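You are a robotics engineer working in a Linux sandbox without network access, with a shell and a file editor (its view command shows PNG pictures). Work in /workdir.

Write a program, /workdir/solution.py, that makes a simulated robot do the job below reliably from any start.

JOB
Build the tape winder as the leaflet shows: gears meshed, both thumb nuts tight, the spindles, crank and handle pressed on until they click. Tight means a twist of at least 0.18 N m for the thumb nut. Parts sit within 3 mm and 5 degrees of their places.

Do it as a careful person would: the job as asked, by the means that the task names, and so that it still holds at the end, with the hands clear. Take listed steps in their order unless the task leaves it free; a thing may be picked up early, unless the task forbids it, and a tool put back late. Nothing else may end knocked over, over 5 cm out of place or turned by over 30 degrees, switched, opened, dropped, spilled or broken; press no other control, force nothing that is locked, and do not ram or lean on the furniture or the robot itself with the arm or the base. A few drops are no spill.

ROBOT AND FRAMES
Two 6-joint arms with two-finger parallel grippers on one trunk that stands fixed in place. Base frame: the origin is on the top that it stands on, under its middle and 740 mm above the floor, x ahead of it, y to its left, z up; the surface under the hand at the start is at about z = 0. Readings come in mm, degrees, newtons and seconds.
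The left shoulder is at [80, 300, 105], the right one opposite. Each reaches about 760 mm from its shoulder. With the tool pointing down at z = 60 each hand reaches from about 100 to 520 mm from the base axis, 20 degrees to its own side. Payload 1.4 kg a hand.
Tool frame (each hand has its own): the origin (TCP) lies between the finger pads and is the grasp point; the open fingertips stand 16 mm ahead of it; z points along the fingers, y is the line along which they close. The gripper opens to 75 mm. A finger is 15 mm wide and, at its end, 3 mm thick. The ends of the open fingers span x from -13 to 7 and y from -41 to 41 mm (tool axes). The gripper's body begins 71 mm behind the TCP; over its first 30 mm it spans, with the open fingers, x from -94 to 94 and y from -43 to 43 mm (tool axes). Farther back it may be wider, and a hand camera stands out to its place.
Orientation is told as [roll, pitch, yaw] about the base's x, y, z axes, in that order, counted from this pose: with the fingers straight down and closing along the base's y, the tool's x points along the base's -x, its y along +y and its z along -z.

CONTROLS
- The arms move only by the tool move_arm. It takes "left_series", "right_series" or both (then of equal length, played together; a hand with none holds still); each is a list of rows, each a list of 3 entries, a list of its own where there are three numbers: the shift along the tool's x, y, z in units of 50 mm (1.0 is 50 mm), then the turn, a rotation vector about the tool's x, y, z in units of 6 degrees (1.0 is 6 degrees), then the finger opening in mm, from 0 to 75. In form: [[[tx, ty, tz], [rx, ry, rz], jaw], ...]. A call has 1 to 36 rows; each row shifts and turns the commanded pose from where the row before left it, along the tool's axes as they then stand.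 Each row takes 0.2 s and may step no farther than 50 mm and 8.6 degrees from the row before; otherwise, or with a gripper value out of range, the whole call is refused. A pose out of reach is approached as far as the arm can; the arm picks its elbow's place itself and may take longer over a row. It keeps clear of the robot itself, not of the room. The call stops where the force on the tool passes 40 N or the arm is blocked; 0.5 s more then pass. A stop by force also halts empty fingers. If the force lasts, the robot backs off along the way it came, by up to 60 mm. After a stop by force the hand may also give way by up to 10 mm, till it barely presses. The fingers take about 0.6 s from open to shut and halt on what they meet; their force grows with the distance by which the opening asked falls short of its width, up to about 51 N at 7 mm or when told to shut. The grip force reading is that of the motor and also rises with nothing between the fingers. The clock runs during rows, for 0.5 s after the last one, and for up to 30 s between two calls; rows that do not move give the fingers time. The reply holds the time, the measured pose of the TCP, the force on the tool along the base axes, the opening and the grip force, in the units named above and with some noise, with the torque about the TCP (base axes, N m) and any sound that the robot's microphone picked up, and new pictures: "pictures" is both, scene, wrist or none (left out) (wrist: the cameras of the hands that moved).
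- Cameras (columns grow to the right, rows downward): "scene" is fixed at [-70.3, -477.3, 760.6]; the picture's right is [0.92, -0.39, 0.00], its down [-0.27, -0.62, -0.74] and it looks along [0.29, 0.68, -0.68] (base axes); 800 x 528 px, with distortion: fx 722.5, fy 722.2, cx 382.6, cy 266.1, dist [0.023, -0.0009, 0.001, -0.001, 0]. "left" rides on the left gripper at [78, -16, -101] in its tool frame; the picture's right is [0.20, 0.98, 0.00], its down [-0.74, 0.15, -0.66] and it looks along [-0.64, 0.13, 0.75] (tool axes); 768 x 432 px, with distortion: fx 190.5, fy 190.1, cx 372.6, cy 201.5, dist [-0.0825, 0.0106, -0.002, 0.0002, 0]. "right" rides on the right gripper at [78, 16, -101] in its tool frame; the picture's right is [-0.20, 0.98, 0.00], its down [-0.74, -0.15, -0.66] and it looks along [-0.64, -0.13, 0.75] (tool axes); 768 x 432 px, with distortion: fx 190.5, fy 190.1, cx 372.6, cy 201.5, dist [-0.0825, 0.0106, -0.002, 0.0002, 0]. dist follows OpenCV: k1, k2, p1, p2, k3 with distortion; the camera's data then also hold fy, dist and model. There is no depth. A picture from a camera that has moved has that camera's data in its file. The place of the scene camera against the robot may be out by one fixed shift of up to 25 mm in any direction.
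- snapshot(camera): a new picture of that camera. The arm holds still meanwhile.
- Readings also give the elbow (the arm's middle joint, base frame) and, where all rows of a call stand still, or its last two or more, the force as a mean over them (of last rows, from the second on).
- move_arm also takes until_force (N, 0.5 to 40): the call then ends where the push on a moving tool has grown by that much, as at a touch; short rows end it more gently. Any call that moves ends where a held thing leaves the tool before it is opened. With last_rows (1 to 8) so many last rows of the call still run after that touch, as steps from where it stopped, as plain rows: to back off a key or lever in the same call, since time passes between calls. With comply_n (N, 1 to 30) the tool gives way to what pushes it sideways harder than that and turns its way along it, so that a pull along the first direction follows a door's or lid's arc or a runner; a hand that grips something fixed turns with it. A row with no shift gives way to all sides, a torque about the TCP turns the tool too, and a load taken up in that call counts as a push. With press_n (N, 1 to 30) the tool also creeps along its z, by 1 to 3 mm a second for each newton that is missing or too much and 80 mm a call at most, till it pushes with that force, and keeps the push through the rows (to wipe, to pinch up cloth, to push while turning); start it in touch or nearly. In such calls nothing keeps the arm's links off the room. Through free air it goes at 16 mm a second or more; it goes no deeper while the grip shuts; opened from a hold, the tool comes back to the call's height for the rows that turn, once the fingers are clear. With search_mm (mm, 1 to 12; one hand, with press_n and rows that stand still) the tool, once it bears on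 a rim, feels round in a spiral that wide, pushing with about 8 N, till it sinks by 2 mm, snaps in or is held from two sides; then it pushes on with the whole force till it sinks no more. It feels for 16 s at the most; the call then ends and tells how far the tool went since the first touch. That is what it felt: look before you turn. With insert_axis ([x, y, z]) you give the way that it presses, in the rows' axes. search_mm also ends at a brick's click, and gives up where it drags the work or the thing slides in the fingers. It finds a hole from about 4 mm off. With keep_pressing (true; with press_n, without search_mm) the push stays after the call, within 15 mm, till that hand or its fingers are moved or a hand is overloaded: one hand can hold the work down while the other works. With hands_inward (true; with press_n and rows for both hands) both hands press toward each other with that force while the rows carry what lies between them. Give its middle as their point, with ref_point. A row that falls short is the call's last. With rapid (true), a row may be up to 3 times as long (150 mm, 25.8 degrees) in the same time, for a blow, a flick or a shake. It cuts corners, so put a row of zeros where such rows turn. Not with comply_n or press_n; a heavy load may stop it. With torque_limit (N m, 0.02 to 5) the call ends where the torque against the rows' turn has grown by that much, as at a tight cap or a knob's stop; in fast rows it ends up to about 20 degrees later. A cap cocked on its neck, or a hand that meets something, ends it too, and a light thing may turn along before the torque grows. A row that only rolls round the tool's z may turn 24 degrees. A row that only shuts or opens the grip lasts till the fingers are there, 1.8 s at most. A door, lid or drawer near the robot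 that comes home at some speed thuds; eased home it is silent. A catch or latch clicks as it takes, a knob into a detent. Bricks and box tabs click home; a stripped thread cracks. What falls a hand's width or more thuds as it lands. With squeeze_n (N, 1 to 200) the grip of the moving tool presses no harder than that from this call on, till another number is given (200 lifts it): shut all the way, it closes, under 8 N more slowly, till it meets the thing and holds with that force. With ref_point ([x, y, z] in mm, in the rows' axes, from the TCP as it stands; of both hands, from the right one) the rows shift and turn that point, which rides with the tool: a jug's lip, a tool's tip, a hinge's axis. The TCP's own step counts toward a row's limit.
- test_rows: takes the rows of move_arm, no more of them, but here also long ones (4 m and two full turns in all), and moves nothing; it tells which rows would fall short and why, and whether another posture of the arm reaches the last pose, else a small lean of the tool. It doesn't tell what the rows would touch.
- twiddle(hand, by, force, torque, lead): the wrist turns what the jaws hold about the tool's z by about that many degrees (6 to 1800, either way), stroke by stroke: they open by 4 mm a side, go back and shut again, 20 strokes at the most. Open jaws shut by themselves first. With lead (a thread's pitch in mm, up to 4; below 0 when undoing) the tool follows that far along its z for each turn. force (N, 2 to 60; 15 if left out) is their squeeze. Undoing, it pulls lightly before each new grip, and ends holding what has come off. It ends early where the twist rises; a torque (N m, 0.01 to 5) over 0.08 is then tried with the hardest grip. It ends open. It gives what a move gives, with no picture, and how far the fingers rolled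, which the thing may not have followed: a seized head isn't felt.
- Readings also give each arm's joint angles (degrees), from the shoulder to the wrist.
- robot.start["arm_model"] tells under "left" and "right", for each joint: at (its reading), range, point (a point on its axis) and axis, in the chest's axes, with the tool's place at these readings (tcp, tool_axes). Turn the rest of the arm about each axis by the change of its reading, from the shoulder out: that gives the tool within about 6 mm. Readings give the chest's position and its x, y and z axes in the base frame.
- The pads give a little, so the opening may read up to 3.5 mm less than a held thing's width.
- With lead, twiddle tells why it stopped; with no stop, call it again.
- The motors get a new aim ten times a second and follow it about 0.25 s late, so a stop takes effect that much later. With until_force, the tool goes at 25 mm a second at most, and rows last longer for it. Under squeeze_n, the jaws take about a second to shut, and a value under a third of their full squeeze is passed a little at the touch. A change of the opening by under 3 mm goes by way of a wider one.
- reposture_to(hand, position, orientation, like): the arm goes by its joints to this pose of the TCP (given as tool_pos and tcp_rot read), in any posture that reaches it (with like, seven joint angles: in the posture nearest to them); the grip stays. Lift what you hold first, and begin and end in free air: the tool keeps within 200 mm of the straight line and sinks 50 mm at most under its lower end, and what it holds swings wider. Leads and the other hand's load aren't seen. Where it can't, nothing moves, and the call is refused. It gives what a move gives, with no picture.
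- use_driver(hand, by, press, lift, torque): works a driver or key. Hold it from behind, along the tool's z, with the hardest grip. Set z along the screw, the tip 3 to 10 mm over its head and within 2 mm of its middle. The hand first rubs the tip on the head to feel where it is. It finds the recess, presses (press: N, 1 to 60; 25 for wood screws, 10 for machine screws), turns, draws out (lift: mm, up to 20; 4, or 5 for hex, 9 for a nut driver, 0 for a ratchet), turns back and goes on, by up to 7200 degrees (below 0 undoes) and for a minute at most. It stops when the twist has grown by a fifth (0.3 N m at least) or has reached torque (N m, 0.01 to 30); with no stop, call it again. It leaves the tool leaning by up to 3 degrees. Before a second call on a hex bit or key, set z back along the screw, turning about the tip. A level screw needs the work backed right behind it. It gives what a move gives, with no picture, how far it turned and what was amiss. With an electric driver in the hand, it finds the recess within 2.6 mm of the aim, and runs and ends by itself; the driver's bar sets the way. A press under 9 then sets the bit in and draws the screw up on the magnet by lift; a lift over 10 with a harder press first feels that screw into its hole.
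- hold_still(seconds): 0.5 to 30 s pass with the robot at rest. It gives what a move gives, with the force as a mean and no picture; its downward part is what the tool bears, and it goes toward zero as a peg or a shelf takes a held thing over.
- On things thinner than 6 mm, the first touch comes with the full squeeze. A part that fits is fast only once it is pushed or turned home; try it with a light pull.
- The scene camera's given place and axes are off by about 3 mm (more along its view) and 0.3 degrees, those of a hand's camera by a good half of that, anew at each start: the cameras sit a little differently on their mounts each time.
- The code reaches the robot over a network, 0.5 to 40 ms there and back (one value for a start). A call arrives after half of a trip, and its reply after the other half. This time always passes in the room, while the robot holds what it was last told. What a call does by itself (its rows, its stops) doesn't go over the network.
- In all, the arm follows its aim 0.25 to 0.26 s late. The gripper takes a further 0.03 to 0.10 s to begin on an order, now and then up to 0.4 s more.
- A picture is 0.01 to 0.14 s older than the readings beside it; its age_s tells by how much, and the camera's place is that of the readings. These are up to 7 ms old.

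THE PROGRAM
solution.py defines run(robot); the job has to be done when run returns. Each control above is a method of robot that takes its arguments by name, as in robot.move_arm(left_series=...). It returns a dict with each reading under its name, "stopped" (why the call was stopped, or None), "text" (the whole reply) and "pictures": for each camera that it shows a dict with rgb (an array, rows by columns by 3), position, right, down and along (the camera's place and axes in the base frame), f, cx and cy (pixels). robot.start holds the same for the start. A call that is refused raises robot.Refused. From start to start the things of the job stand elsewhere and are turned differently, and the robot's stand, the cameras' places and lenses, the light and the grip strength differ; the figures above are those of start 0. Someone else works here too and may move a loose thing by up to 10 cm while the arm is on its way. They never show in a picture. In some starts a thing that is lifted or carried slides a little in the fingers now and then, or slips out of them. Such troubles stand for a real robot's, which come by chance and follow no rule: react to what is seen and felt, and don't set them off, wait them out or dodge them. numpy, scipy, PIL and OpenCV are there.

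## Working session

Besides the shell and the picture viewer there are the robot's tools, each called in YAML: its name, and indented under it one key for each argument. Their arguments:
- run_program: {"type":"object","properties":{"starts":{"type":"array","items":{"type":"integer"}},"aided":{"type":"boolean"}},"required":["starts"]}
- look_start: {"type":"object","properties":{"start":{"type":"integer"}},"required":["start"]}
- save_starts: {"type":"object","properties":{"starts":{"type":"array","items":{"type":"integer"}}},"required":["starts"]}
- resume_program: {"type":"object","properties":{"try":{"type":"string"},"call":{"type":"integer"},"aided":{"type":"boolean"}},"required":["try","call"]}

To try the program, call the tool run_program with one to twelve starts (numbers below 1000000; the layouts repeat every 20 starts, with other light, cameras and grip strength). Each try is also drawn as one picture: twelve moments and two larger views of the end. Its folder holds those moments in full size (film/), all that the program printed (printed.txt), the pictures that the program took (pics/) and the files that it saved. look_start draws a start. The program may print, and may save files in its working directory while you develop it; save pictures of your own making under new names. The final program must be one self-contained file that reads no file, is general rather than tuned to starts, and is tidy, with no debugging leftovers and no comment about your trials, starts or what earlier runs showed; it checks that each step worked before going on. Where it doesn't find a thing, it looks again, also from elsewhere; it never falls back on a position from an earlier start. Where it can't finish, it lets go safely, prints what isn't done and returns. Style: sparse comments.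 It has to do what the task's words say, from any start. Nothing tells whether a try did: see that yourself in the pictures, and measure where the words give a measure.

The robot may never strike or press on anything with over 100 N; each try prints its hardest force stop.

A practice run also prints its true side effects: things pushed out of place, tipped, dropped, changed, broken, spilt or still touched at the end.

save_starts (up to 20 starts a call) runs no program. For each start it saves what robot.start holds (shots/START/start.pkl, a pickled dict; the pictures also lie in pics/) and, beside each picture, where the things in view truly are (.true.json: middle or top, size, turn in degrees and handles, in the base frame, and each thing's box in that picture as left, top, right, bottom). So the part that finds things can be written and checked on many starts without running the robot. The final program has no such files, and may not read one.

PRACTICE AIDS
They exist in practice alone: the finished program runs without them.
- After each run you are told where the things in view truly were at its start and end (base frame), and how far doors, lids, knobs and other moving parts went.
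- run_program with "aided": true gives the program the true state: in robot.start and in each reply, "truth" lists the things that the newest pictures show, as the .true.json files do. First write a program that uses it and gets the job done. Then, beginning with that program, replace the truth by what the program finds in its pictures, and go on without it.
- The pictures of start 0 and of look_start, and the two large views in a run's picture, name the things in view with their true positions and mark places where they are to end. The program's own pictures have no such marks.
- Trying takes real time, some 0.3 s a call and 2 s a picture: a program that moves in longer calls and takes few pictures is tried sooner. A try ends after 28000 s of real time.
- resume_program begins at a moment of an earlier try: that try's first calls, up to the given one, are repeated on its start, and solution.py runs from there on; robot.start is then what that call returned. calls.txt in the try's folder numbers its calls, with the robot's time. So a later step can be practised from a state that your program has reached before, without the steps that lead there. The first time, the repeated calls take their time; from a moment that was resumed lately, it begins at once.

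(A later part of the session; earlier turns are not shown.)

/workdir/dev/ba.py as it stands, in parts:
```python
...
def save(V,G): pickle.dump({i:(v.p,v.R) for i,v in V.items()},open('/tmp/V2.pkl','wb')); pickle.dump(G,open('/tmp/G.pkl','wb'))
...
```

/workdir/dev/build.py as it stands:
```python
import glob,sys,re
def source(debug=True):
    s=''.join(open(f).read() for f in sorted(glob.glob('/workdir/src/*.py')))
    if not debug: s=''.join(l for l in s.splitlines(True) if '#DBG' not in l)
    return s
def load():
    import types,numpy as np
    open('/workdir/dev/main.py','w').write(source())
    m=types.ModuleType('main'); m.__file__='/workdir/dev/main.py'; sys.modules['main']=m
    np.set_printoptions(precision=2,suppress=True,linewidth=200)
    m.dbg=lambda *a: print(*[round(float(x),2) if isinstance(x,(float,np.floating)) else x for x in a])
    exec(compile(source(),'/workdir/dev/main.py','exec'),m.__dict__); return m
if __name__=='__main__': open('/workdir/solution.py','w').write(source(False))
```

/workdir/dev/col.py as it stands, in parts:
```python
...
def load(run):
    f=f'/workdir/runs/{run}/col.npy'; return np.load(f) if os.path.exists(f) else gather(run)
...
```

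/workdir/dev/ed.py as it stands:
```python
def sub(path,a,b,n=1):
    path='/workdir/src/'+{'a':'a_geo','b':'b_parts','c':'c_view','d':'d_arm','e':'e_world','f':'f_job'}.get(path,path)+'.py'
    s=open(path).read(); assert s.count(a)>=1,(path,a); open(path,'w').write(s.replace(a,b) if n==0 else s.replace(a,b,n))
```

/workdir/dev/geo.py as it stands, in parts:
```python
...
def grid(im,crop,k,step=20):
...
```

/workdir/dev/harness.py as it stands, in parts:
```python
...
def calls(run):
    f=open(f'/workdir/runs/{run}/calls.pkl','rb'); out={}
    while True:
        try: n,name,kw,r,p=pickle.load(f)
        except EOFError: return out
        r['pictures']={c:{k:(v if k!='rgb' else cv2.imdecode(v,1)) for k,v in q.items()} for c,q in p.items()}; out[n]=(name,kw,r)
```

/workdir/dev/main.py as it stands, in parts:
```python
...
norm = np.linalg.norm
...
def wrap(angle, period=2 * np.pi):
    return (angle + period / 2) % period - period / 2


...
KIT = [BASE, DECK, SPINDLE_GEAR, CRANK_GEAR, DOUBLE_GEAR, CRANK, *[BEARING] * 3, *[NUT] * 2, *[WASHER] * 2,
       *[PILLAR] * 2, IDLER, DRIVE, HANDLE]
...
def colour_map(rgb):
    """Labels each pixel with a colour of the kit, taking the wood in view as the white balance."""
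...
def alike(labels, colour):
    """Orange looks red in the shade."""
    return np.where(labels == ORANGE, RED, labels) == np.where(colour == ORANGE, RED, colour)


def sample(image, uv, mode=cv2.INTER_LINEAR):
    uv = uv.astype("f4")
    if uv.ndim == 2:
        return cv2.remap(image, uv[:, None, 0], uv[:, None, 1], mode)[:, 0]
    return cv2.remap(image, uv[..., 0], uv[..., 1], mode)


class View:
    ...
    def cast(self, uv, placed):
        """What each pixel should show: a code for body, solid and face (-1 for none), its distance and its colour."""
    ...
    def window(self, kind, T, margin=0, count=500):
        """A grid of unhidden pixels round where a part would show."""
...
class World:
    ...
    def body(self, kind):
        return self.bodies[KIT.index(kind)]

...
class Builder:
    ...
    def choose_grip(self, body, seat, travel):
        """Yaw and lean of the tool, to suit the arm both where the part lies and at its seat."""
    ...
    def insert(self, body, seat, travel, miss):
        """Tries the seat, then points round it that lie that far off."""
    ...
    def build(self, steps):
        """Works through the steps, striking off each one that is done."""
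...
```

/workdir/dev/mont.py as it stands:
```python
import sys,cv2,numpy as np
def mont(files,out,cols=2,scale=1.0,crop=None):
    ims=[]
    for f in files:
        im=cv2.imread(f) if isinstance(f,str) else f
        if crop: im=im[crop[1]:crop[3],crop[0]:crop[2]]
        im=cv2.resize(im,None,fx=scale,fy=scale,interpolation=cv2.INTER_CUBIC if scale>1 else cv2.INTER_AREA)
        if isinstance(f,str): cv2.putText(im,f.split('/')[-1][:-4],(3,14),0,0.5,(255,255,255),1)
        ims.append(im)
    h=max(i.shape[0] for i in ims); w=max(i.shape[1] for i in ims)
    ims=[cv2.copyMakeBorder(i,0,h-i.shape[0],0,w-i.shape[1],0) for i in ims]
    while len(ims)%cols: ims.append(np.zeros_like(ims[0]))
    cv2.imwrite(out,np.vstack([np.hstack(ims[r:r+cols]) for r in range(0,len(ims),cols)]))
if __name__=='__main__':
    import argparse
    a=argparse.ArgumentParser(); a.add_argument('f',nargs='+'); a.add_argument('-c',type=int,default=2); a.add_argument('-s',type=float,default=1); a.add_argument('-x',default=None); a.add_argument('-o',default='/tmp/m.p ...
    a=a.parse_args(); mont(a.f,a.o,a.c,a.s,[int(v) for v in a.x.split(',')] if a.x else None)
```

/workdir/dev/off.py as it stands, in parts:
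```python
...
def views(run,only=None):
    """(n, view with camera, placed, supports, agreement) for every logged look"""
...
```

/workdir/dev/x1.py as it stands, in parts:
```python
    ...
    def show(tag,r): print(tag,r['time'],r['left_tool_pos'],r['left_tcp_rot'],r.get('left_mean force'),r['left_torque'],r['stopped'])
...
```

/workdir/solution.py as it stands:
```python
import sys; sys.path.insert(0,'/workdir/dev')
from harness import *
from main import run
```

View /tmp/m.png

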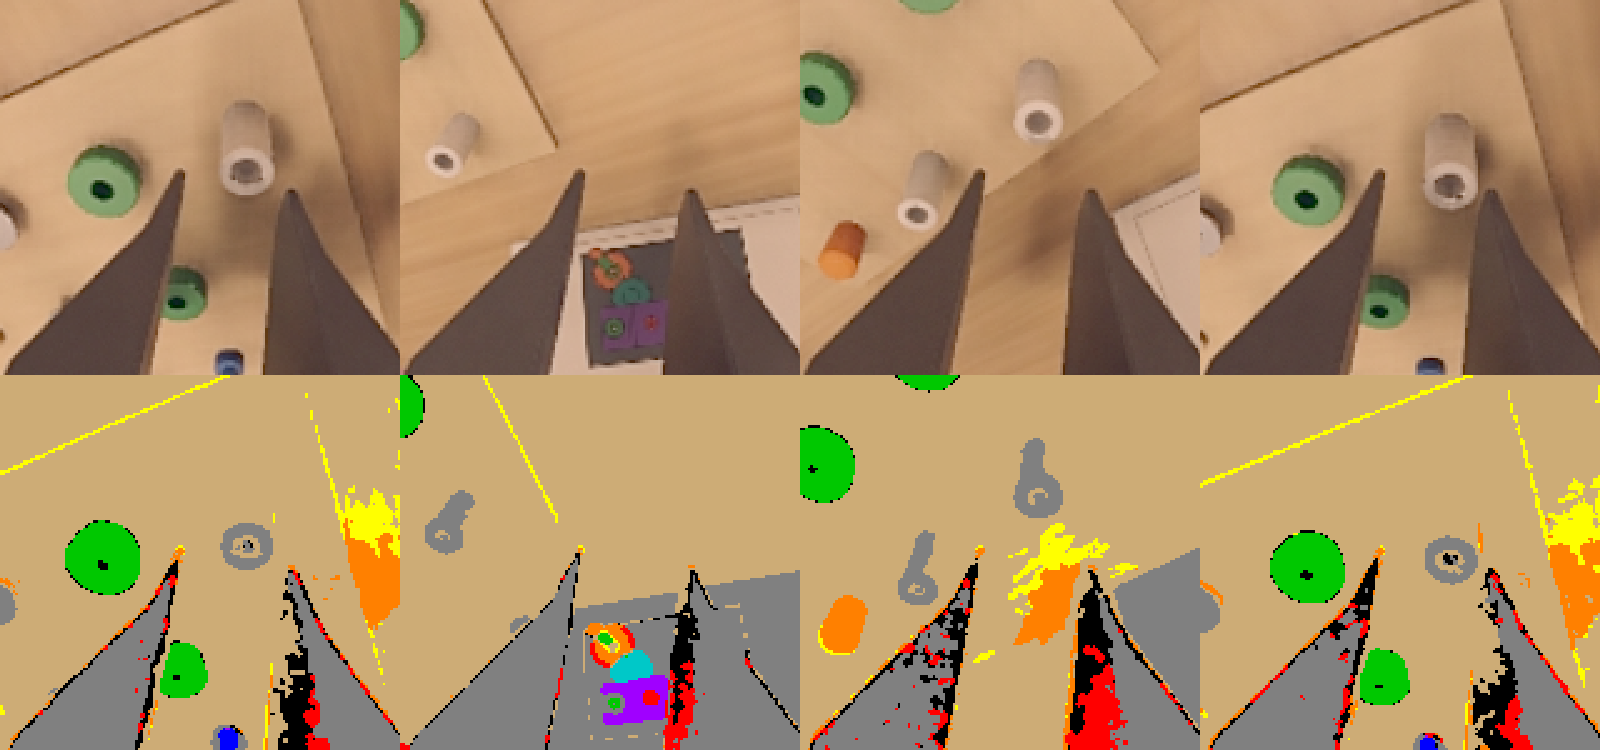

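```bash
cd /workdir && cat > dev/gather.py <<'E'
"""Crops of logged views round near bodies, with what each pixel should show."""
import sys,glob; sys.path.insert(0,'/workdir/dev')
from off import *
from main import *
cv2.setNumThreads(1)
for run in sys.argv[1:]:
    out=[]
    for v,pl,su,ag in views(run):
        for o,T in pl.items():
            d=norm(T[:3,3]-v.eye)
            if d>270 or su.get(o) is None: continue
            g=v.window(o.kind,T,8,900)
            if len(g)<20: continue
            g=np.round(g); code,_,col=v.cast(g,pl)
            out.append(dict(n=v.n,i=o.index,kind=o.kind.name,d=d,su=su[o],ag=ag.get(o),uv=g.astype('i2'),code=code.astype('i2'),col=col.astype('i1'),z=T[2,3]))
    C=calls(run); pics={n:C[n][2]['pictures']['left']['rgb'][:262] for n in {o['n'] for o in out}}
    os.makedirs('/tmp/g',exist_ok=True); pickle.dump((out,pics),open(f'/tmp/g/{run}.pkl','wb'))
E
R=$(ls -d runs/028_* runs/036_* runs/027_* runs/026_* 2>/dev/null | xargs -n1 basename); echo $R; df -h /tmp | tail -1; export OMP_NUM_THREADS=1 OPENBLAS_NUM_THREADS=1; time (echo $R | xargs -n4 -P2 python3 dev/gather.py); ls /tmp/g | wc -l; du -sh /tmp/g
```

```text
026_start62 026_start66 026_start72 026_start75 026_start79 026_start80 027_start72 027_start75 027_start79 027_start81 027_start82 028_start83 028_start84 028_start85 028_start86 028_start87 028_start88 028_start89 028_start90 028_start91 028_start92 028_start93 028_start94 036_start147 036_start205 036_start217 036_start225 036_start229 036_start250
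/dev/vda        252G   11G   71G  14% /
29
1.5G	/tmp/g
real	4m6.788s
user	6m55.731s
sys	0m32.108s
```

```bash
cd /workdir && cat > dev/hsv.py <<'E'
import sys,glob,pickle,cv2,numpy as np,os
def bal(rgb):
    x = rgb[:260:3, ::3].reshape(-1, 3) + 1.
    warm, cool = np.log(x[:, 0] / x[:, 1]), np.log(x[:, 2] / x[:, 1])
    woody = (x[:, 1] > 60) & (x[:, 0] < 254) & (warm > 0) & (warm < .45) & (cool < -.15) & (cool > -.8)
    gain = np.array([205., 172., 118.]) / np.median(x[woody], 0) if woody.sum() > 200 else 1.
    return cv2.cvtColor((cv2.GaussianBlur(rgb.astype("f4"), (0, 0), .7) * gain).astype("f4"), cv2.COLOR_RGB2HSV)
rows=[];meta=[]
for r,f in enumerate(sorted(glob.glob('/tmp/g/0*.pkl'))):
    out,pics=pickle.load(open(f,'rb')); H={}
    for o in out:
        if o['n'] not in H: H={o['n']:bal(pics[o['n']])}
        x,y=o['uv'].T; y=np.minimum(y,261)
        own=o['code']//64==o['i']; bg=o['code']<0
        k=own|bg
        rows.append(np.c_[np.full(k.sum(),len(meta)),own[k],o['code'][k]%64,o['col'][k],H[o['n']][y[k],x[k]],pics[o['n']][y[k],x[k]]].astype('f4'))
        meta.append((os.path.basename(f)[:-4],o['n'],o['i'],o['kind'],o['d'],o['su'],o['ag'],o['z']))
np.save('/tmp/g/px.npy',np.vstack(rows)); pickle.dump(meta,open('/tmp/g/meta.pk','wb'))
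E
python3 dev/hsv.py && python3 - <<'E'
import numpy as np,pickle
P=np.load('/tmp/g/px.npy'); meta=pickle.load(open('/tmp/g/meta.pk','rb')); print(P.shape,len(meta))
import collections
K=collections.defaultdict(list)
for m in meta:
    if m[4]<165: K[m[3],'table' if m[7]<19 and m[3]!='base' else 'up'].append((m[5],m[0][-3:],m[1]))
for k,v in sorted(K.items()):
    s=np.array([x[0] for x in v]); print(k,len(v),np.percentile(s,[1,5,25,50]).round(2),'<.5:',int((s<.5).sum()))
kind=np.array([m[3] for m in meta])[P[:,0].astype(int)]; z=np.array([m[7] for m in meta])[P[:,0].astype(int)]
print('v-bin  pillar side s pct(50,75,90) | wood s pct(1,5,25,50)')
side=(kind=='pillar')&(P[:,1]==1)&(P[:,2]==0)&(z<14); bg=np.isin(kind,['pillar','thumb nut','washer'])&(P[:,1]==0)&(z<20)
for lo in range(30,260,25):
    b=(P[:,6]>=lo)&(P[:,6]<lo+25)
    if (side&b).sum()>50: print(lo,(side&b).sum(),np.percentile(P[side&b,5],[25,50,75,90]).round(2),(bg&b).sum(),np.percentile(P[bg&b,5],[5,10,25,50,75]).round(2))
E
```

```text
(8507474, 10) 15586
('base', 'up') 30 [0.96 0.97 0.99 0.99] <.5: 0
('bearing', 'table') 338 [0.71 0.86 0.98 1.  ] <.5: 1
('bearing', 'up') 90 [0.71 0.78 0.94 0.98] <.5: 0
('crank', 'table') 53 [0.82 0.85 0.91 0.95] <.5: 0
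('crank', 'up') 236 [0.59 0.74 0.82 0.86] <.5: 1
('crank gear', 'table') 94 [0.26 0.74 0.94 0.97] <.5: 4
('crank gear', 'up') 33 [0.9  0.96 0.98 0.99] <.5: 0
('deck', 'table') 56 [0.91 0.92 0.95 0.97] <.5: 0
('deck', 'up') 284 [0.86 0.92 0.96 0.98] <.5: 0
('double gear', 'table') 166 [0.73 0.83 0.89 0.92] <.5: 0
('double gear', 'up') 35 [0.95 0.95 0.96 0.96] <.5: 0
('drive spindle', 'table') 132 [0.98 0.98 0.99 0.99] <.5: 0
('drive spindle', 'up') 97 [0.7  0.81 0.94 0.97] <.5: 0
('handle', 'table') 110 [0.83 0.96 0.98 0.99] <.5: 0
('handle', 'up') 303 [0.42 0.88 0.92 0.94] <.5: 4
('idler spindle', 'table') 91 [0.76 0.79 0.82 0.85] <.5: 0
('idler spindle', 'up') 86 [0.72 0.85 0.93 0.96] <.5: 1
('pillar', 'table') 166 [0.6  0.64 0.82 0.91] <.5: 1
('pillar', 'up') 34 [0.74 0.84 0.9  0.94] <.5: 0
('spindle gear', 'table') 45 [0.77 0.78 0.82 0.96] <.5: 0
('spindle gear', 'up') 30 [0.87 0.88 0.9  0.93] <.5: 0
('thumb nut', 'table') 236 [0.61 0.91 0.96 0.97] <.5: 0
('thumb nut', 'up') 361 [0.62 0.75 0.82 0.86] <.5: 0
('washer', 'table') 253 [0.82 0.89 0.96 0.98] <.5: 0
('washer', 'up') 380 [0.04 0.14 0.41 0.74] <.5: 119
v-bin  pillar side s pct(50,75,90) | wood s pct(1,5,25,50)
55 169 [0.15 0.25 0.52 0.58] 49489 [0.06 0.19 0.3  0.34 0.38]
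80 1988 [0.22 0.26 0.31 0.37] 64539 [0.08 0.29 0.36 0.39 0.42]
105 9620 [0.25 0.29 0.34 0.38] 71975 [0.33 0.36 0.39 0.42 0.45]
130 28391 [0.26 0.29 0.33 0.36] 104340 [0.35 0.37 0.4  0.42 0.45]
155 41981 [0.24 0.26 0.29 0.34] 197995 [0.34 0.36 0.39 0.41 0.43]
180 20613 [0.21 0.23 0.27 0.32] 501207 [0.35 0.36 0.39 0.4  0.41]
205 2315 [0.15 0.18 0.21 0.28] 749305 [0.33 0.35 0.37 0.38 0.4 ]
230 494 [0.11 0.13 0.15 0.16] 49887 [0.16 0.29 0.34 0.35 0.37]
```

```bash
cd /workdir && cat > dev/supp.py <<'E'
import sys,glob,pickle,os,collections; sys.path.insert(0,'/workdir/dev')
import build,numpy as np
M=build.load(); R=[]
for f in sorted(glob.glob('/tmp/g/0*.pkl')):
    out,pics=pickle.load(open(f,'rb')); L={}
    for o in out:
        if o['n'] not in L: L={o['n']:M.colour_map(pics[o['n']])}
        x,y=o['uv'].T; y=np.minimum(y,261); kind=M.KIT[o['i']]
        own=(o['code']//64==o['i'])&(o['col']==kind.colour)
        if own.sum()<20: continue
        m=M.alike(L[o['n']][y[own],x[own]],kind.colour); top=o['code'][own]%2==1; clip=pics[o['n']][y[own],x[own],0]>250
        k=m|~clip
        R.append((os.path.basename(f)[4:-4],o['n'],kind.name,o['d'],o['z'],m.mean(),m[top].mean() if top.sum()>=20 else np.nan,m[k].mean() if k.sum()>=20 else np.nan,clip.mean(),o['ag'],o['i']))
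pickle.dump(R,open('/tmp/g/R.pk','wb'))
E
python3 dev/supp.py; python3 - <<'E'
import pickle,numpy as np,collections
R=pickle.load(open('/tmp/g/R.pk','rb'))
K=collections.defaultdict(list)
for r in R:
    if r[3]<215: K[r[2],'table' if r[4]<19 else 'up'].append(r)
for k,v in sorted(K.items()):
    a=np.array([r[5:8] for r in v]); print(k,len(v),'n<.5 all/maxtop/clip',(a[:,0]<.5).sum(),(np.fmax(a[:,0],a[:,1])<.5).sum(),(np.fmax(a[:,0],a[:,2])<.5).sum(),'pct1',np.percentile(a[:,0],1).round(2),np.percentile(np.fmax(a[:,0],a[:,1]),1).round(2))
for k in (('pillar','table'),('crank gear','table'),('handle','up'),('spindle gear','table'),('crank gear','up'),('handle','table')):
    print(k,[(r[0][5:],r[1],int(r[3]),*np.round(r[5:9],2).tolist()) for r in sorted(K[k],key=lambda r:r[5])[:9] if r[5]<.6])
E
```

```text
('base', 'table') 928 n<.5 all/maxtop/clip 0 0 0 pct1 0.88 0.88
('bearing', 'table') 668 n<.5 all/maxtop/clip 21 21 21 pct1 0.0 0.0
('bearing', 'up') 90 n<.5 all/maxtop/clip 0 0 0 pct1 0.65 0.65
('crank', 'table') 139 n<.5 all/maxtop/clip 0 0 0 pct1 0.73 0.74
('crank', 'up') 486 n<.5 all/maxtop/clip 1 1 1 pct1 0.69 0.74
('crank gear', 'table') 962 n<.5 all/maxtop/clip 23 23 4 pct1 0.37 0.37
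('crank gear', 'up') 34 n<.5 all/maxtop/clip 0 0 0 pct1 0.88 0.89
('deck', 'table') 87 n<.5 all/maxtop/clip 0 0 0 pct1 0.88 0.94
('deck', 'up') 590 n<.5 all/maxtop/clip 0 0 0 pct1 0.89 0.9
('double gear', 'table') 991 n<.5 all/maxtop/clip 21 21 21 pct1 0.0 0.0
('double gear', 'up') 35 n<.5 all/maxtop/clip 0 0 0 pct1 0.94 0.97
('drive spindle', 'table') 316 n<.5 all/maxtop/clip 0 0 0 pct1 0.94 0.96
('drive spindle', 'up') 148 n<.5 all/maxtop/clip 0 0 0 pct1 0.65 0.7
('handle', 'table') 260 n<.5 all/maxtop/clip 2 2 0 pct1 0.58 0.58
('handle', 'up') 382 n<.5 all/maxtop/clip 7 7 1 pct1 0.36 0.36
('idler spindle', 'table') 171 n<.5 all/maxtop/clip 1 1 1 pct1 0.62 0.62
('idler spindle', 'up') 150 n<.5 all/maxtop/clip 1 1 1 pct1 0.74 0.78
('pillar', 'table') 498 n<.5 all/maxtop/clip 10 0 10 pct1 0.3 0.69
('pillar', 'up') 34 n<.5 all/maxtop/clip 0 0 0 pct1 0.7 0.7
('spindle gear', 'table') 639 n<.5 all/maxtop/clip 100 94 100 pct1 0.0 0.0
('spindle gear', 'up') 30 n<.5 all/maxtop/clip 0 0 0 pct1 0.88 0.93
('thumb nut', 'table') 637 n<.5 all/maxtop/clip 24 19 24 pct1 0.23 0.25
('thumb nut', 'up') 524 n<.5 all/maxtop/clip 25 13 25 pct1 0.22 0.26
('washer', 'table') 609 n<.5 all/maxtop/clip 5 5 5 pct1 0.69 0.72
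('washer', 'up') 525 n<.5 all/maxtop/clip 137 116 137 pct1 0.06 0.07
('pillar', 'table') [('229', 126, 180, 0.15, 0.72, 0.15, 0.0), ('229', 121, 182, 0.15, 0.55, 0.15, 0.0), ('229', 101, 177, 0.23, 0.69, 0.23, 0.0), ('229', 96, 177, 0.25, 0.86, 0.25, 0.0), ('229', 116, 172, 0.28, 0.74, 0.28, 0.0), ('229', 106, 176, 0.31, 0.9, 0.31, 0.0), ('229', 111, 175, 0.31, 0.85, 0.31, 0.0), ('229', 131, 172, 0.32, 0.8, 0.32, 0.0), ('229', 91, 172, 0.34, 0.89, 0.34, 0.0)]
('crank gear', 'table') [('217', 88, 187, 0.1, 0.09, 0.33, 0.72), ('217', 94, 157, 0.14, 0.12, 0.4, 0.7), ('93', 56, 177, 0.21, 0.19, 0.21, 0.0), ('225', 91, 194, 0.25, 0.23, 0.6, 0.69), ('217', 168, 208, 0.27, 0.19, 0.6, 0.59), ('147', 104, 160, 0.27, 0.25, 0.65, 0.67), ('217', 381, 181, 0.3, 0.28, 0.64, 0.62), ('217', 162, 196, 0.3, 0.21, 0.66, 0.6), ('217', 116, 192, 0.33, 0.21, 0.79, 0.64)]
('handle', 'up') [('217', 400, 179, 0.06, 0.05, 0.18, 0.68), ('205', 426, 189, 0.28, 0.18, 0.62, 0.63), ('217', 397, 163, 0.32, 0.21, 0.68, 0.62), ('147', 436, 164, 0.35, 0.24, 0.72, 0.64), ('82', 178, 160, 0.36, 0.23, 0.71, 0.63), ('147', 439, 191, 0.39, 0.35, 0.67, 0.47), ('205', 423, 163, 0.44, 0.32, 0.81, 0.61), ('92', 477, 178, 0.52, 0.51, 0.56, 0.12), ('225', 384, 192, 0.56, 0.49, 0.83, 0.43)]
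('spindle gear', 'table') [('81', 115, 199, 0.0, nan, 0.0, 0.0), ('83', 148, 214, 0.0, nan, 0.0, 0.0), ('83', 168, 213, 0.0, 0.0, 0.0, 0.0), ('83', 196, 212, 0.0, 0.0, 0.0, 0.0), ('86', 152, 214, 0.0, 0.0, 0.0, 0.0), ('86', 172, 214, 0.0, 0.0, 0.0, 0.0), ('86', 200, 214, 0.0, 0.0, 0.0, 0.0), ('87', 180, 213, 0.0, 0.0, 0.0, 0.0), ('87', 208, 213, 0.0, 0.0, 0.0, 0.0)]
('crank gear', 'up') []
('handle', 'table') [('217', 80, 173, 0.35, 0.03, 0.87, 0.62), ('225', 37, 189, 0.49, 0.01, 0.91, 0.47), ('217', 86, 151, 0.56, 0.26, 0.94, 0.48), ('225', 31, 196, 0.59, 0.21, 0.89, 0.39)]
```

```bash
cd /workdir && python3 - <<'E'
import numpy as np,pickle
P=np.load('/tmp/g/px.npy'); meta=pickle.load(open('/tmp/g/meta.pk','rb'))
P=P[P[:,7]>250]; idx=P[:,0].astype(int)
su=np.array([m[5] for m in meta])[idx]
S={'orange':(P[:,1]==1)&(P[:,3]==3),'yellow':(P[:,1]==1)&(P[:,3]==4)&(su>.6),'wood':P[:,1]==0}
hb=[0,24,27,30,33,36,39,42,45,50,62]; sb=[.2,.3,.35,.4,.45,.5,.55,.6,1]
for k,m in S.items():
    H=np.histogram2d(P[m,5],P[m,4],[sb,hb])[0]; print(k,m.sum(),'cols hue',hb)
    for lo,row in zip(sb,H): print(' s>',lo,' '.join(f'{1000*x/m.sum():4.0f}' for x in row))
E
```

```text
orange 30936 cols hue [0, 24, 27, 30, 33, 36, 39, 42, 45, 50, 62]
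 s> 0.2    0    0    0    0    0    0    0    0    0    0
 s> 0.3    0    0    0    0    0    1    2    1    0    0
 s> 0.35    0    0    1    2    3    4    2    2    0    0
 s> 0.4    0    2    6    9    5    4    1    2    0    0
 s> 0.45    1   15   22   16   12    9    3    2    1    0
 s> 0.5    2   32   44   28   15    9    4    2    0    0
 s> 0.55    8   66   62   33   13    6    2    2    0    0
 s> 0.6   37  196  195   67   28   16    1    0    0    0
yellow 4933 cols hue [0, 24, 27, 30, 33, 36, 39, 42, 45, 50, 62]
 s> 0.2    0    0    0    0    0    0    0    0    0    4
 s> 0.3    0    0    0    0    0    0    0    0    0    7
 s> 0.35    0    0    0    0    0    0    0    0    2   10
 s> 0.4    0    0    0    0    0    0    0    0    3   16
 s> 0.45    0    0    0    0    0    0    0    1    8   26
 s> 0.5    0    0    0    0    0    0    0    2   26   38
 s> 0.55    0    0    0    0    0    0    0    2   34   77
 s> 0.6    0    0    0    0    0    0    0    2  387  338
wood 137322 cols hue [0, 24, 27, 30, 33, 36, 39, 42, 45, 50, 62]
 s> 0.2    0    0    0    0    1    1    3    5   22  130
 s> 0.3    0    0    0    0    1    9   59   75  119   61
 s> 0.35    0    0    0    1    2   53  173   68   26    2
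 s> 0.4    0    1    0    0    2   56   38    8    1    0
 s> 0.45    0    0    0    0    1    9    1    0    0    0
 s> 0.5    0    0    0    0    0    0    0    0    0    0
 s> 0.55    0    0    0    0    0    0    0    0    0    0
 s> 0.6    0    0    0    0    0    0    0    0    0    0
```

```bash
cd /workdir && python3 - <<'E'
import sys; sys.path.insert(0,'dev')
from ed import sub
sub('c','''        labels[((h - lo) % 360 < hi - lo) & (s > saturation) & (v > brightness)] = colour
''','''        labels[((h - lo) % 360 < hi - lo) & (s > saturation) & (v > brightness)] = colour
    labels[(rgb[..., 0] > 250) & (h > 15) & (h < 42) & (s > h / 78)] = ORANGE  # it turns yellow where red is clipped
''')
sub('c','''        """The share of the body's visible pixels that have its colour, or None if too little of it is in sight."""
''','''        """The share of the body, or of its top where its sides are in shade, that has its colour. None if hidden."""
''')
sub('c','''        return np.mean(alike(sample(self.labels, grid[own], cv2.INTER_NEAREST), body.kind.colour))
''','''        match, top = alike(sample(self.labels, grid[own], cv2.INTER_NEAREST), body.kind.colour), code[own] % 2 == 1
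        return max(match.mean(), match[top].mean() if top.sum() >= 20 else 0)
''')
sub('f','''def borne_out(''','''def staleness(yaw, tried):
    """The cost of turning the hand much as in attempts that failed."""
    return sum(5 * max(0, 1 - abs(wrap(yaw - old))) for old in tried)


def borne_out(''')
sub('f','''key=lambda o: o[0] + sum(5 * max(0, 1 - abs(wrap(o[1] - old))) for old in tried))''','''key=lambda o: o[0] + staleness(o[1], tried))''')
sub('f','''self.held, self.likeness, self.mounted, self.sources = None, 0., [], {}''','''self.held, self.likeness, self.mounted, self.sources, self.missed = None, 0., [], {}, []''')
sub('f','''                best = min(best, (now + later + lean / DEG / 2, yaw, lean))''','''                best = min(best, (now + later + lean / DEG / 2 + staleness(yaw, self.missed[1:]), yaw, lean))''')
sub('f','''        yaw, lean = self.choose_grip(body, seat, travel)
''','''        yaw, lean = self.choose_grip(body, seat, travel)
        self.missed.append(yaw)
''')
sub('f','''        self.held, arm.load = body, kind.width
''','''        self.held, arm.load, self.missed = body, kind.width, []
''')
E
python3 dev/supp.py; python3 - <<'E'
import pickle,numpy as np,collections
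R=pickle.load(open('/tmp/g/R.pk','rb'))
K=collections.defaultdict(list)
for r in R:
    if r[3]<215: K[r[2],'table' if r[4]<16.5 or r[2] in('washer','deck') and r[4]<22 else 'up'].append((*r[:5],np.fmax(r[5],r[6]),*r[7:]))
for k,v in sorted(K.items()):
    low=[(r[0][5:],r[1],int(r[3]),round(float(r[5]),2)) for r in sorted(v,key=lambda r:r[5]) if r[5]<.55]
    if low: print(k,len(v),len(low),low[:26] if k[1]=='table' or k[0] in('handle','crank gear') else '')
E
```

```text
('bearing', 'table') 223 21 [('72', 6, 206, 0.0), ('75', 6, 212, 0.0), ('79', 6, 207, 0.0), ('80', 6, 211, 0.0), ('72', 6, 206, 0.0), ('75', 6, 211, 0.0), ('79', 6, 206, 0.0), ('81', 6, 208, 0.0), ('83', 6, 213, 0.0), ('84', 6, 207, 0.0), ('88', 6, 208, 0.0), ('90', 6, 214, 0.0), ('91', 6, 209, 0.0), ('92', 6, 202, 0.0), ('93', 6, 207, 0.0), ('94', 6, 212, 0.0), ('147', 6, 211, 0.0), ('205', 6, 211, 0.0), ('217', 6, 208, 0.0), ('82', 21, 182, 0.43), ('205', 2, 211, 0.53)]
('bearing', 'up') 535 2 
('crank', 'up') 486 1 
('crank gear', 'table') 74 1 [('93', 56, 177, 0.21)]
('crank gear', 'up') 922 5 [('217', 88, 187, 0.21), ('217', 94, 157, 0.33), ('205', 256, 201, 0.46), ('217', 168, 208, 0.48), ('83', 383, 206, 0.53)]
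('double gear', 'table') 224 21 [('66', 6, 213, 0.0), ('72', 6, 209, 0.0), ('75', 6, 212, 0.0), ('79', 6, 210, 0.0), ('80', 6, 211, 0.0), ('72', 6, 209, 0.0), ('75', 6, 212, 0.0), ('79', 6, 210, 0.0), ('81', 6, 211, 0.0), ('83', 6, 213, 0.0), ('84', 6, 210, 0.0), ('86', 6, 213, 0.0), ('88', 6, 212, 0.0), ('90', 6, 214, 0.0), ('91', 6, 212, 0.0), ('92', 6, 203, 0.0), ('93', 6, 211, 0.0), ('147', 6, 214, 0.0), ('205', 6, 210, 0.0), ('217', 6, 209, 0.0), ('225', 6, 213, 0.0)]
('handle', 'up') 382 1 [('217', 400, 179, 0.31)]
('idler spindle', 'table') 171 1 [('225', 229, 182, 0.48)]
('idler spindle', 'up') 150 1 
('pillar', 'table') 300 1 [('229', 121, 182, 0.55)]
('spindle gear', 'table') 73 4 [('88', 6, 213, 0.0), ('90', 6, 214, 0.0), ('93', 6, 214, 0.0), ('72', 44, 183, 0.2)]
('spindle gear', 'up') 596 95 
('thumb nut', 'table') 637 22 [('72', 163, 168, 0.09), ('72', 124, 167, 0.12), ('83', 113, 205, 0.19), ('93', 131, 208, 0.2), ('83', 109, 212, 0.23), ('89', 134, 197, 0.24), ('66', 138, 171, 0.24), ('81', 115, 170, 0.28), ('89', 130, 205, 0.29), ('66', 133, 187, 0.3), ('84', 118, 202, 0.31), ('91', 188, 206, 0.36), ('85', 168, 212, 0.37), ('91', 197, 198, 0.38), ('94', 132, 204, 0.39), ('217', 125, 199, 0.4), ('85', 173, 204, 0.43), ('205', 141, 203, 0.45), ('88', 136, 208, 0.47), ('217', 121, 208, 0.53), ('205', 138, 211, 0.54), ('88', 144, 203, 0.54)]
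('thumb nut', 'up') 524 15 
('washer', 'table') 613 5 [('79', 6, 212, 0.0), ('79', 6, 212, 0.0), ('84', 6, 214, 0.0), ('88', 6, 212, 0.0), ('91', 6, 213, 0.0)]
('washer', 'up') 521 132 
```

```bash
cd /workdir && python3 - <<'E'
import glob,re,collections,numpy as np
D=collections.defaultdict(list)
for f in glob.glob('runs/02[3-8]_*/log.txt')+glob.glob('runs/036_*/log.txt'):
    k=None
    for l in open(f):
        if l.startswith('grip '): k=re.match(r'grip ([a-z ]+) ',l).group(1)
        m=re.match(r'\s+(above|left at) \[.*\] (\S+) (\S+)',l)
        if m and m.group(2)!='None': D[m.group(1),k].append((float(m.group(2)),-1 if m.group(3)=='None' else float(m.group(3)),f.split('/')[1][1:].replace('_start',':')))
for k,v in sorted(D.items()):
    v=[x for x in v if x[0]>.12]
    print(k,len(v),'sup',[(x[0],x[2]) for x in sorted(v)[:3]],'agr',[(x[1],x[2]) for x in sorted([x for x in v if x[1]>=0],key=lambda x:x[1])[:3]])
E
```

```text
('above', 'bearing') 176 sup [(0.7, '27:82'), (0.78, '23:62'), (0.84, '25:62')] agr [(0.23, '27:82'), (0.27, '28:86'), (0.28, '24:73')]
('above', 'crank') 53 sup [(0.88, '25:66'), (0.88, '26:66'), (0.89, '28:83')] agr [(0.59, '27:75'), (0.61, '26:66'), (0.61, '25:66')]
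('above', 'crank gear') 63 sup [(0.2, '28:93'), (0.93, '28:92'), (0.93, '24:70')] agr [(0.61, '28:92'), (0.61, '24:70'), (0.64, '27:75')]
('above', 'deck') 37 sup [(0.95, '36:147'), (0.95, '24:70'), (0.96, '28:85')] agr [(0.63, '28:83'), (0.71, '23:63'), (0.73, '28:86')]
('above', 'double gear') 60 sup [(0.89, '23:62'), (0.9, '23:62'), (0.9, '36:229')] agr [(0.68, '23:62'), (0.71, '23:62'), (0.75, '28:90')]
('above', 'drive spindle') 36 sup [(0.98, '23:62'), (0.98, '24:70'), (0.99, '23:63')] agr [(0.68, '28:83'), (0.71, '36:250'), (0.73, '23:64')]
('above', 'handle') 106 sup [(0.95, '36:217'), (0.96, '36:250'), (0.96, '24:76')] agr [(0.31, '28:94'), (0.37, '28:83'), (0.39, '24:70')]
('above', 'idler spindle') 36 sup [(0.78, '24:70'), (0.8, '36:147'), (0.81, '28:86')] agr [(0.7, '28:83'), (0.72, '24:76'), (0.76, '28:89')]
('above', 'pillar') 98 sup [(0.16, '36:229'), (0.18, '36:229'), (0.22, '36:229')] agr [(0.16, '24:68'), (0.19, '24:68'), (0.43, '36:229')]
('above', 'spindle gear') 61 sup [(0.15, '27:72'), (0.91, '23:66'), (0.93, '23:66')] agr [(0.45, '23:66'), (0.59, '23:68'), (0.59, '24:71')]
('above', 'thumb nut') 76 sup [(0.87, '36:205'), (0.9, '23:69'), (0.91, '23:61')] agr [(0.76, '28:94'), (0.76, '28:89'), (0.77, '36:250')]
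('above', 'washer') 75 sup [(0.88, '23:65'), (0.89, '23:65'), (0.89, '28:90')] agr [(0.35, '24:76'), (0.37, '24:76'), (0.41, '23:62')]
('left at', 'bearing') 165 sup [(0.95, '23:68'), (0.96, '23:66'), (0.96, '36:225')] agr [(0.45, '24:70'), (0.47, '36:147'), (0.48, '28:86')]
('left at', 'crank') 53 sup [(0.8, '24:71'), (0.81, '28:93'), (0.82, '23:60')] agr [(0.41, '23:60'), (0.54, '24:70'), (0.54, '24:76')]
('left at', 'crank gear') 55 sup [(0.76, '36:217'), (0.96, '28:94'), (0.97, '23:63')] agr [(0.8, '23:63'), (0.81, '24:73'), (0.82, '26:79')]
('left at', 'deck') 37 sup [(0.86, '36:147'), (0.95, '24:73'), (0.95, '24:71')] agr [(0.59, '24:76'), (0.61, '23:66'), (0.61, '24:78')]
('left at', 'double gear') 55 sup [(0.94, '24:76'), (0.94, '26:75'), (0.94, '23:65')] agr [(0.58, '28:84'), (0.71, '24:74'), (0.71, '23:69')]
('left at', 'drive spindle') 36 sup [(0.84, '24:71'), (0.86, '28:94'), (0.87, '28:85')] agr [(0.63, '24:75'), (0.71, '28:85'), (0.76, '28:88')]
('left at', 'handle') 53 sup [(0.75, '36:217'), (0.76, '36:147'), (0.89, '25:79')] agr [(0.44, '23:67'), (0.45, '24:68'), (0.46, '24:72')]
('left at', 'idler spindle') 36 sup [(0.93, '24:75'), (0.93, '28:92'), (0.94, '24:71')] agr [(0.38, '28:85'), (0.48, '28:83'), (0.49, '23:62')]
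('left at', 'pillar') 74 sup [(0.95, '24:68'), (0.96, '28:86'), (0.97, '28:85')] agr [(0.6, '24:70'), (0.69, '24:73'), (0.69, '28:93')]
('left at', 'spindle gear') 55 sup [(0.86, '23:60'), (0.89, '24:71'), (0.9, '28:87')] agr [(0.62, '24:70'), (0.7, '25:75'), (0.71, '23:63')]
('left at', 'thumb nut') 74 sup [(0.75, '23:68'), (0.76, '23:66'), (0.76, '24:78')] agr [(0.58, '28:91'), (0.63, '24:77'), (0.63, '24:71')]
('left at', 'washer') 75 sup [(0.73, '28:89'), (0.75, '24:71'), (0.75, '28:86')] agr [(0.24, '28:89'), (0.32, '23:67'), (0.33, '23:67')]
```

```bash
cd /workdir && python3 dev/build.py && diff dev/solution_030.py solution.py; awk 'length>120' solution.py | wc -l; python3 dev/replay.py 036_start217 "[0]" 2>&1 | tail -2
```

```text
246a247
>     labels[(rgb[..., 0] > 250) & (h > 15) & (h < 42) & (s > h / 78)] = ORANGE  # it turns yellow where red is clipped
423c424
<         """The share of the body's visible pixels that have its colour, or None if too little of it is in sight."""
---
>         """The share of the body, or of its top where its sides are in shade, that has its colour. None if hidden."""
431c432,433
<         return np.mean(alike(sample(self.labels, grid[own], cv2.INTER_NEAREST), body.kind.colour))
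---
>         match, top = alike(sample(self.labels, grid[own], cv2.INTER_NEAREST), body.kind.colour), code[own] % 2 == 1
>         return max(match.mean(), match[top].mean() if top.sum() >= 20 else 0)
968a971,975
> def staleness(yaw, tried):
>     """The cost of turning the hand much as in attempts that failed."""
>     return sum(5 * max(0, 1 - abs(wrap(yaw - old))) for old in tried)
> 
> 
977c984
<         self.held, self.likeness, self.mounted, self.sources = None, 0., [], {}
---
>         self.held, self.likeness, self.mounted, self.sources, self.missed = None, 0., [], {}, []
1142c1149
<                 best = min(best, (now + later + lean / DEG / 2, yaw, lean))
---
>                 best = min(best, (now + later + lean / DEG / 2 + staleness(yaw, self.missed[1:]), yaw, lean))
1150c1157
<         _, yaw = min(options, key=lambda o: o[0] + sum(5 * max(0, 1 - abs(wrap(o[1] - old))) for old in tried))
---
>         _, yaw = min(options, key=lambda o: o[0] + staleness(o[1], tried))
1158a1166
>         self.missed.append(yaw)
1190c1198
<         self.held, arm.load = body, kind.width
---
>         self.held, arm.load, self.missed = body, kind.width, []
0
== placed bearing 19
cal [ 2.52  0.2  -0.64  0.3   0.48  3.9 ] 0.6965362769412906 [ 0.03 -0.44  0.18  0.43  0.59] base [298.78 187.16   0.22] -2.1920463709145404
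```

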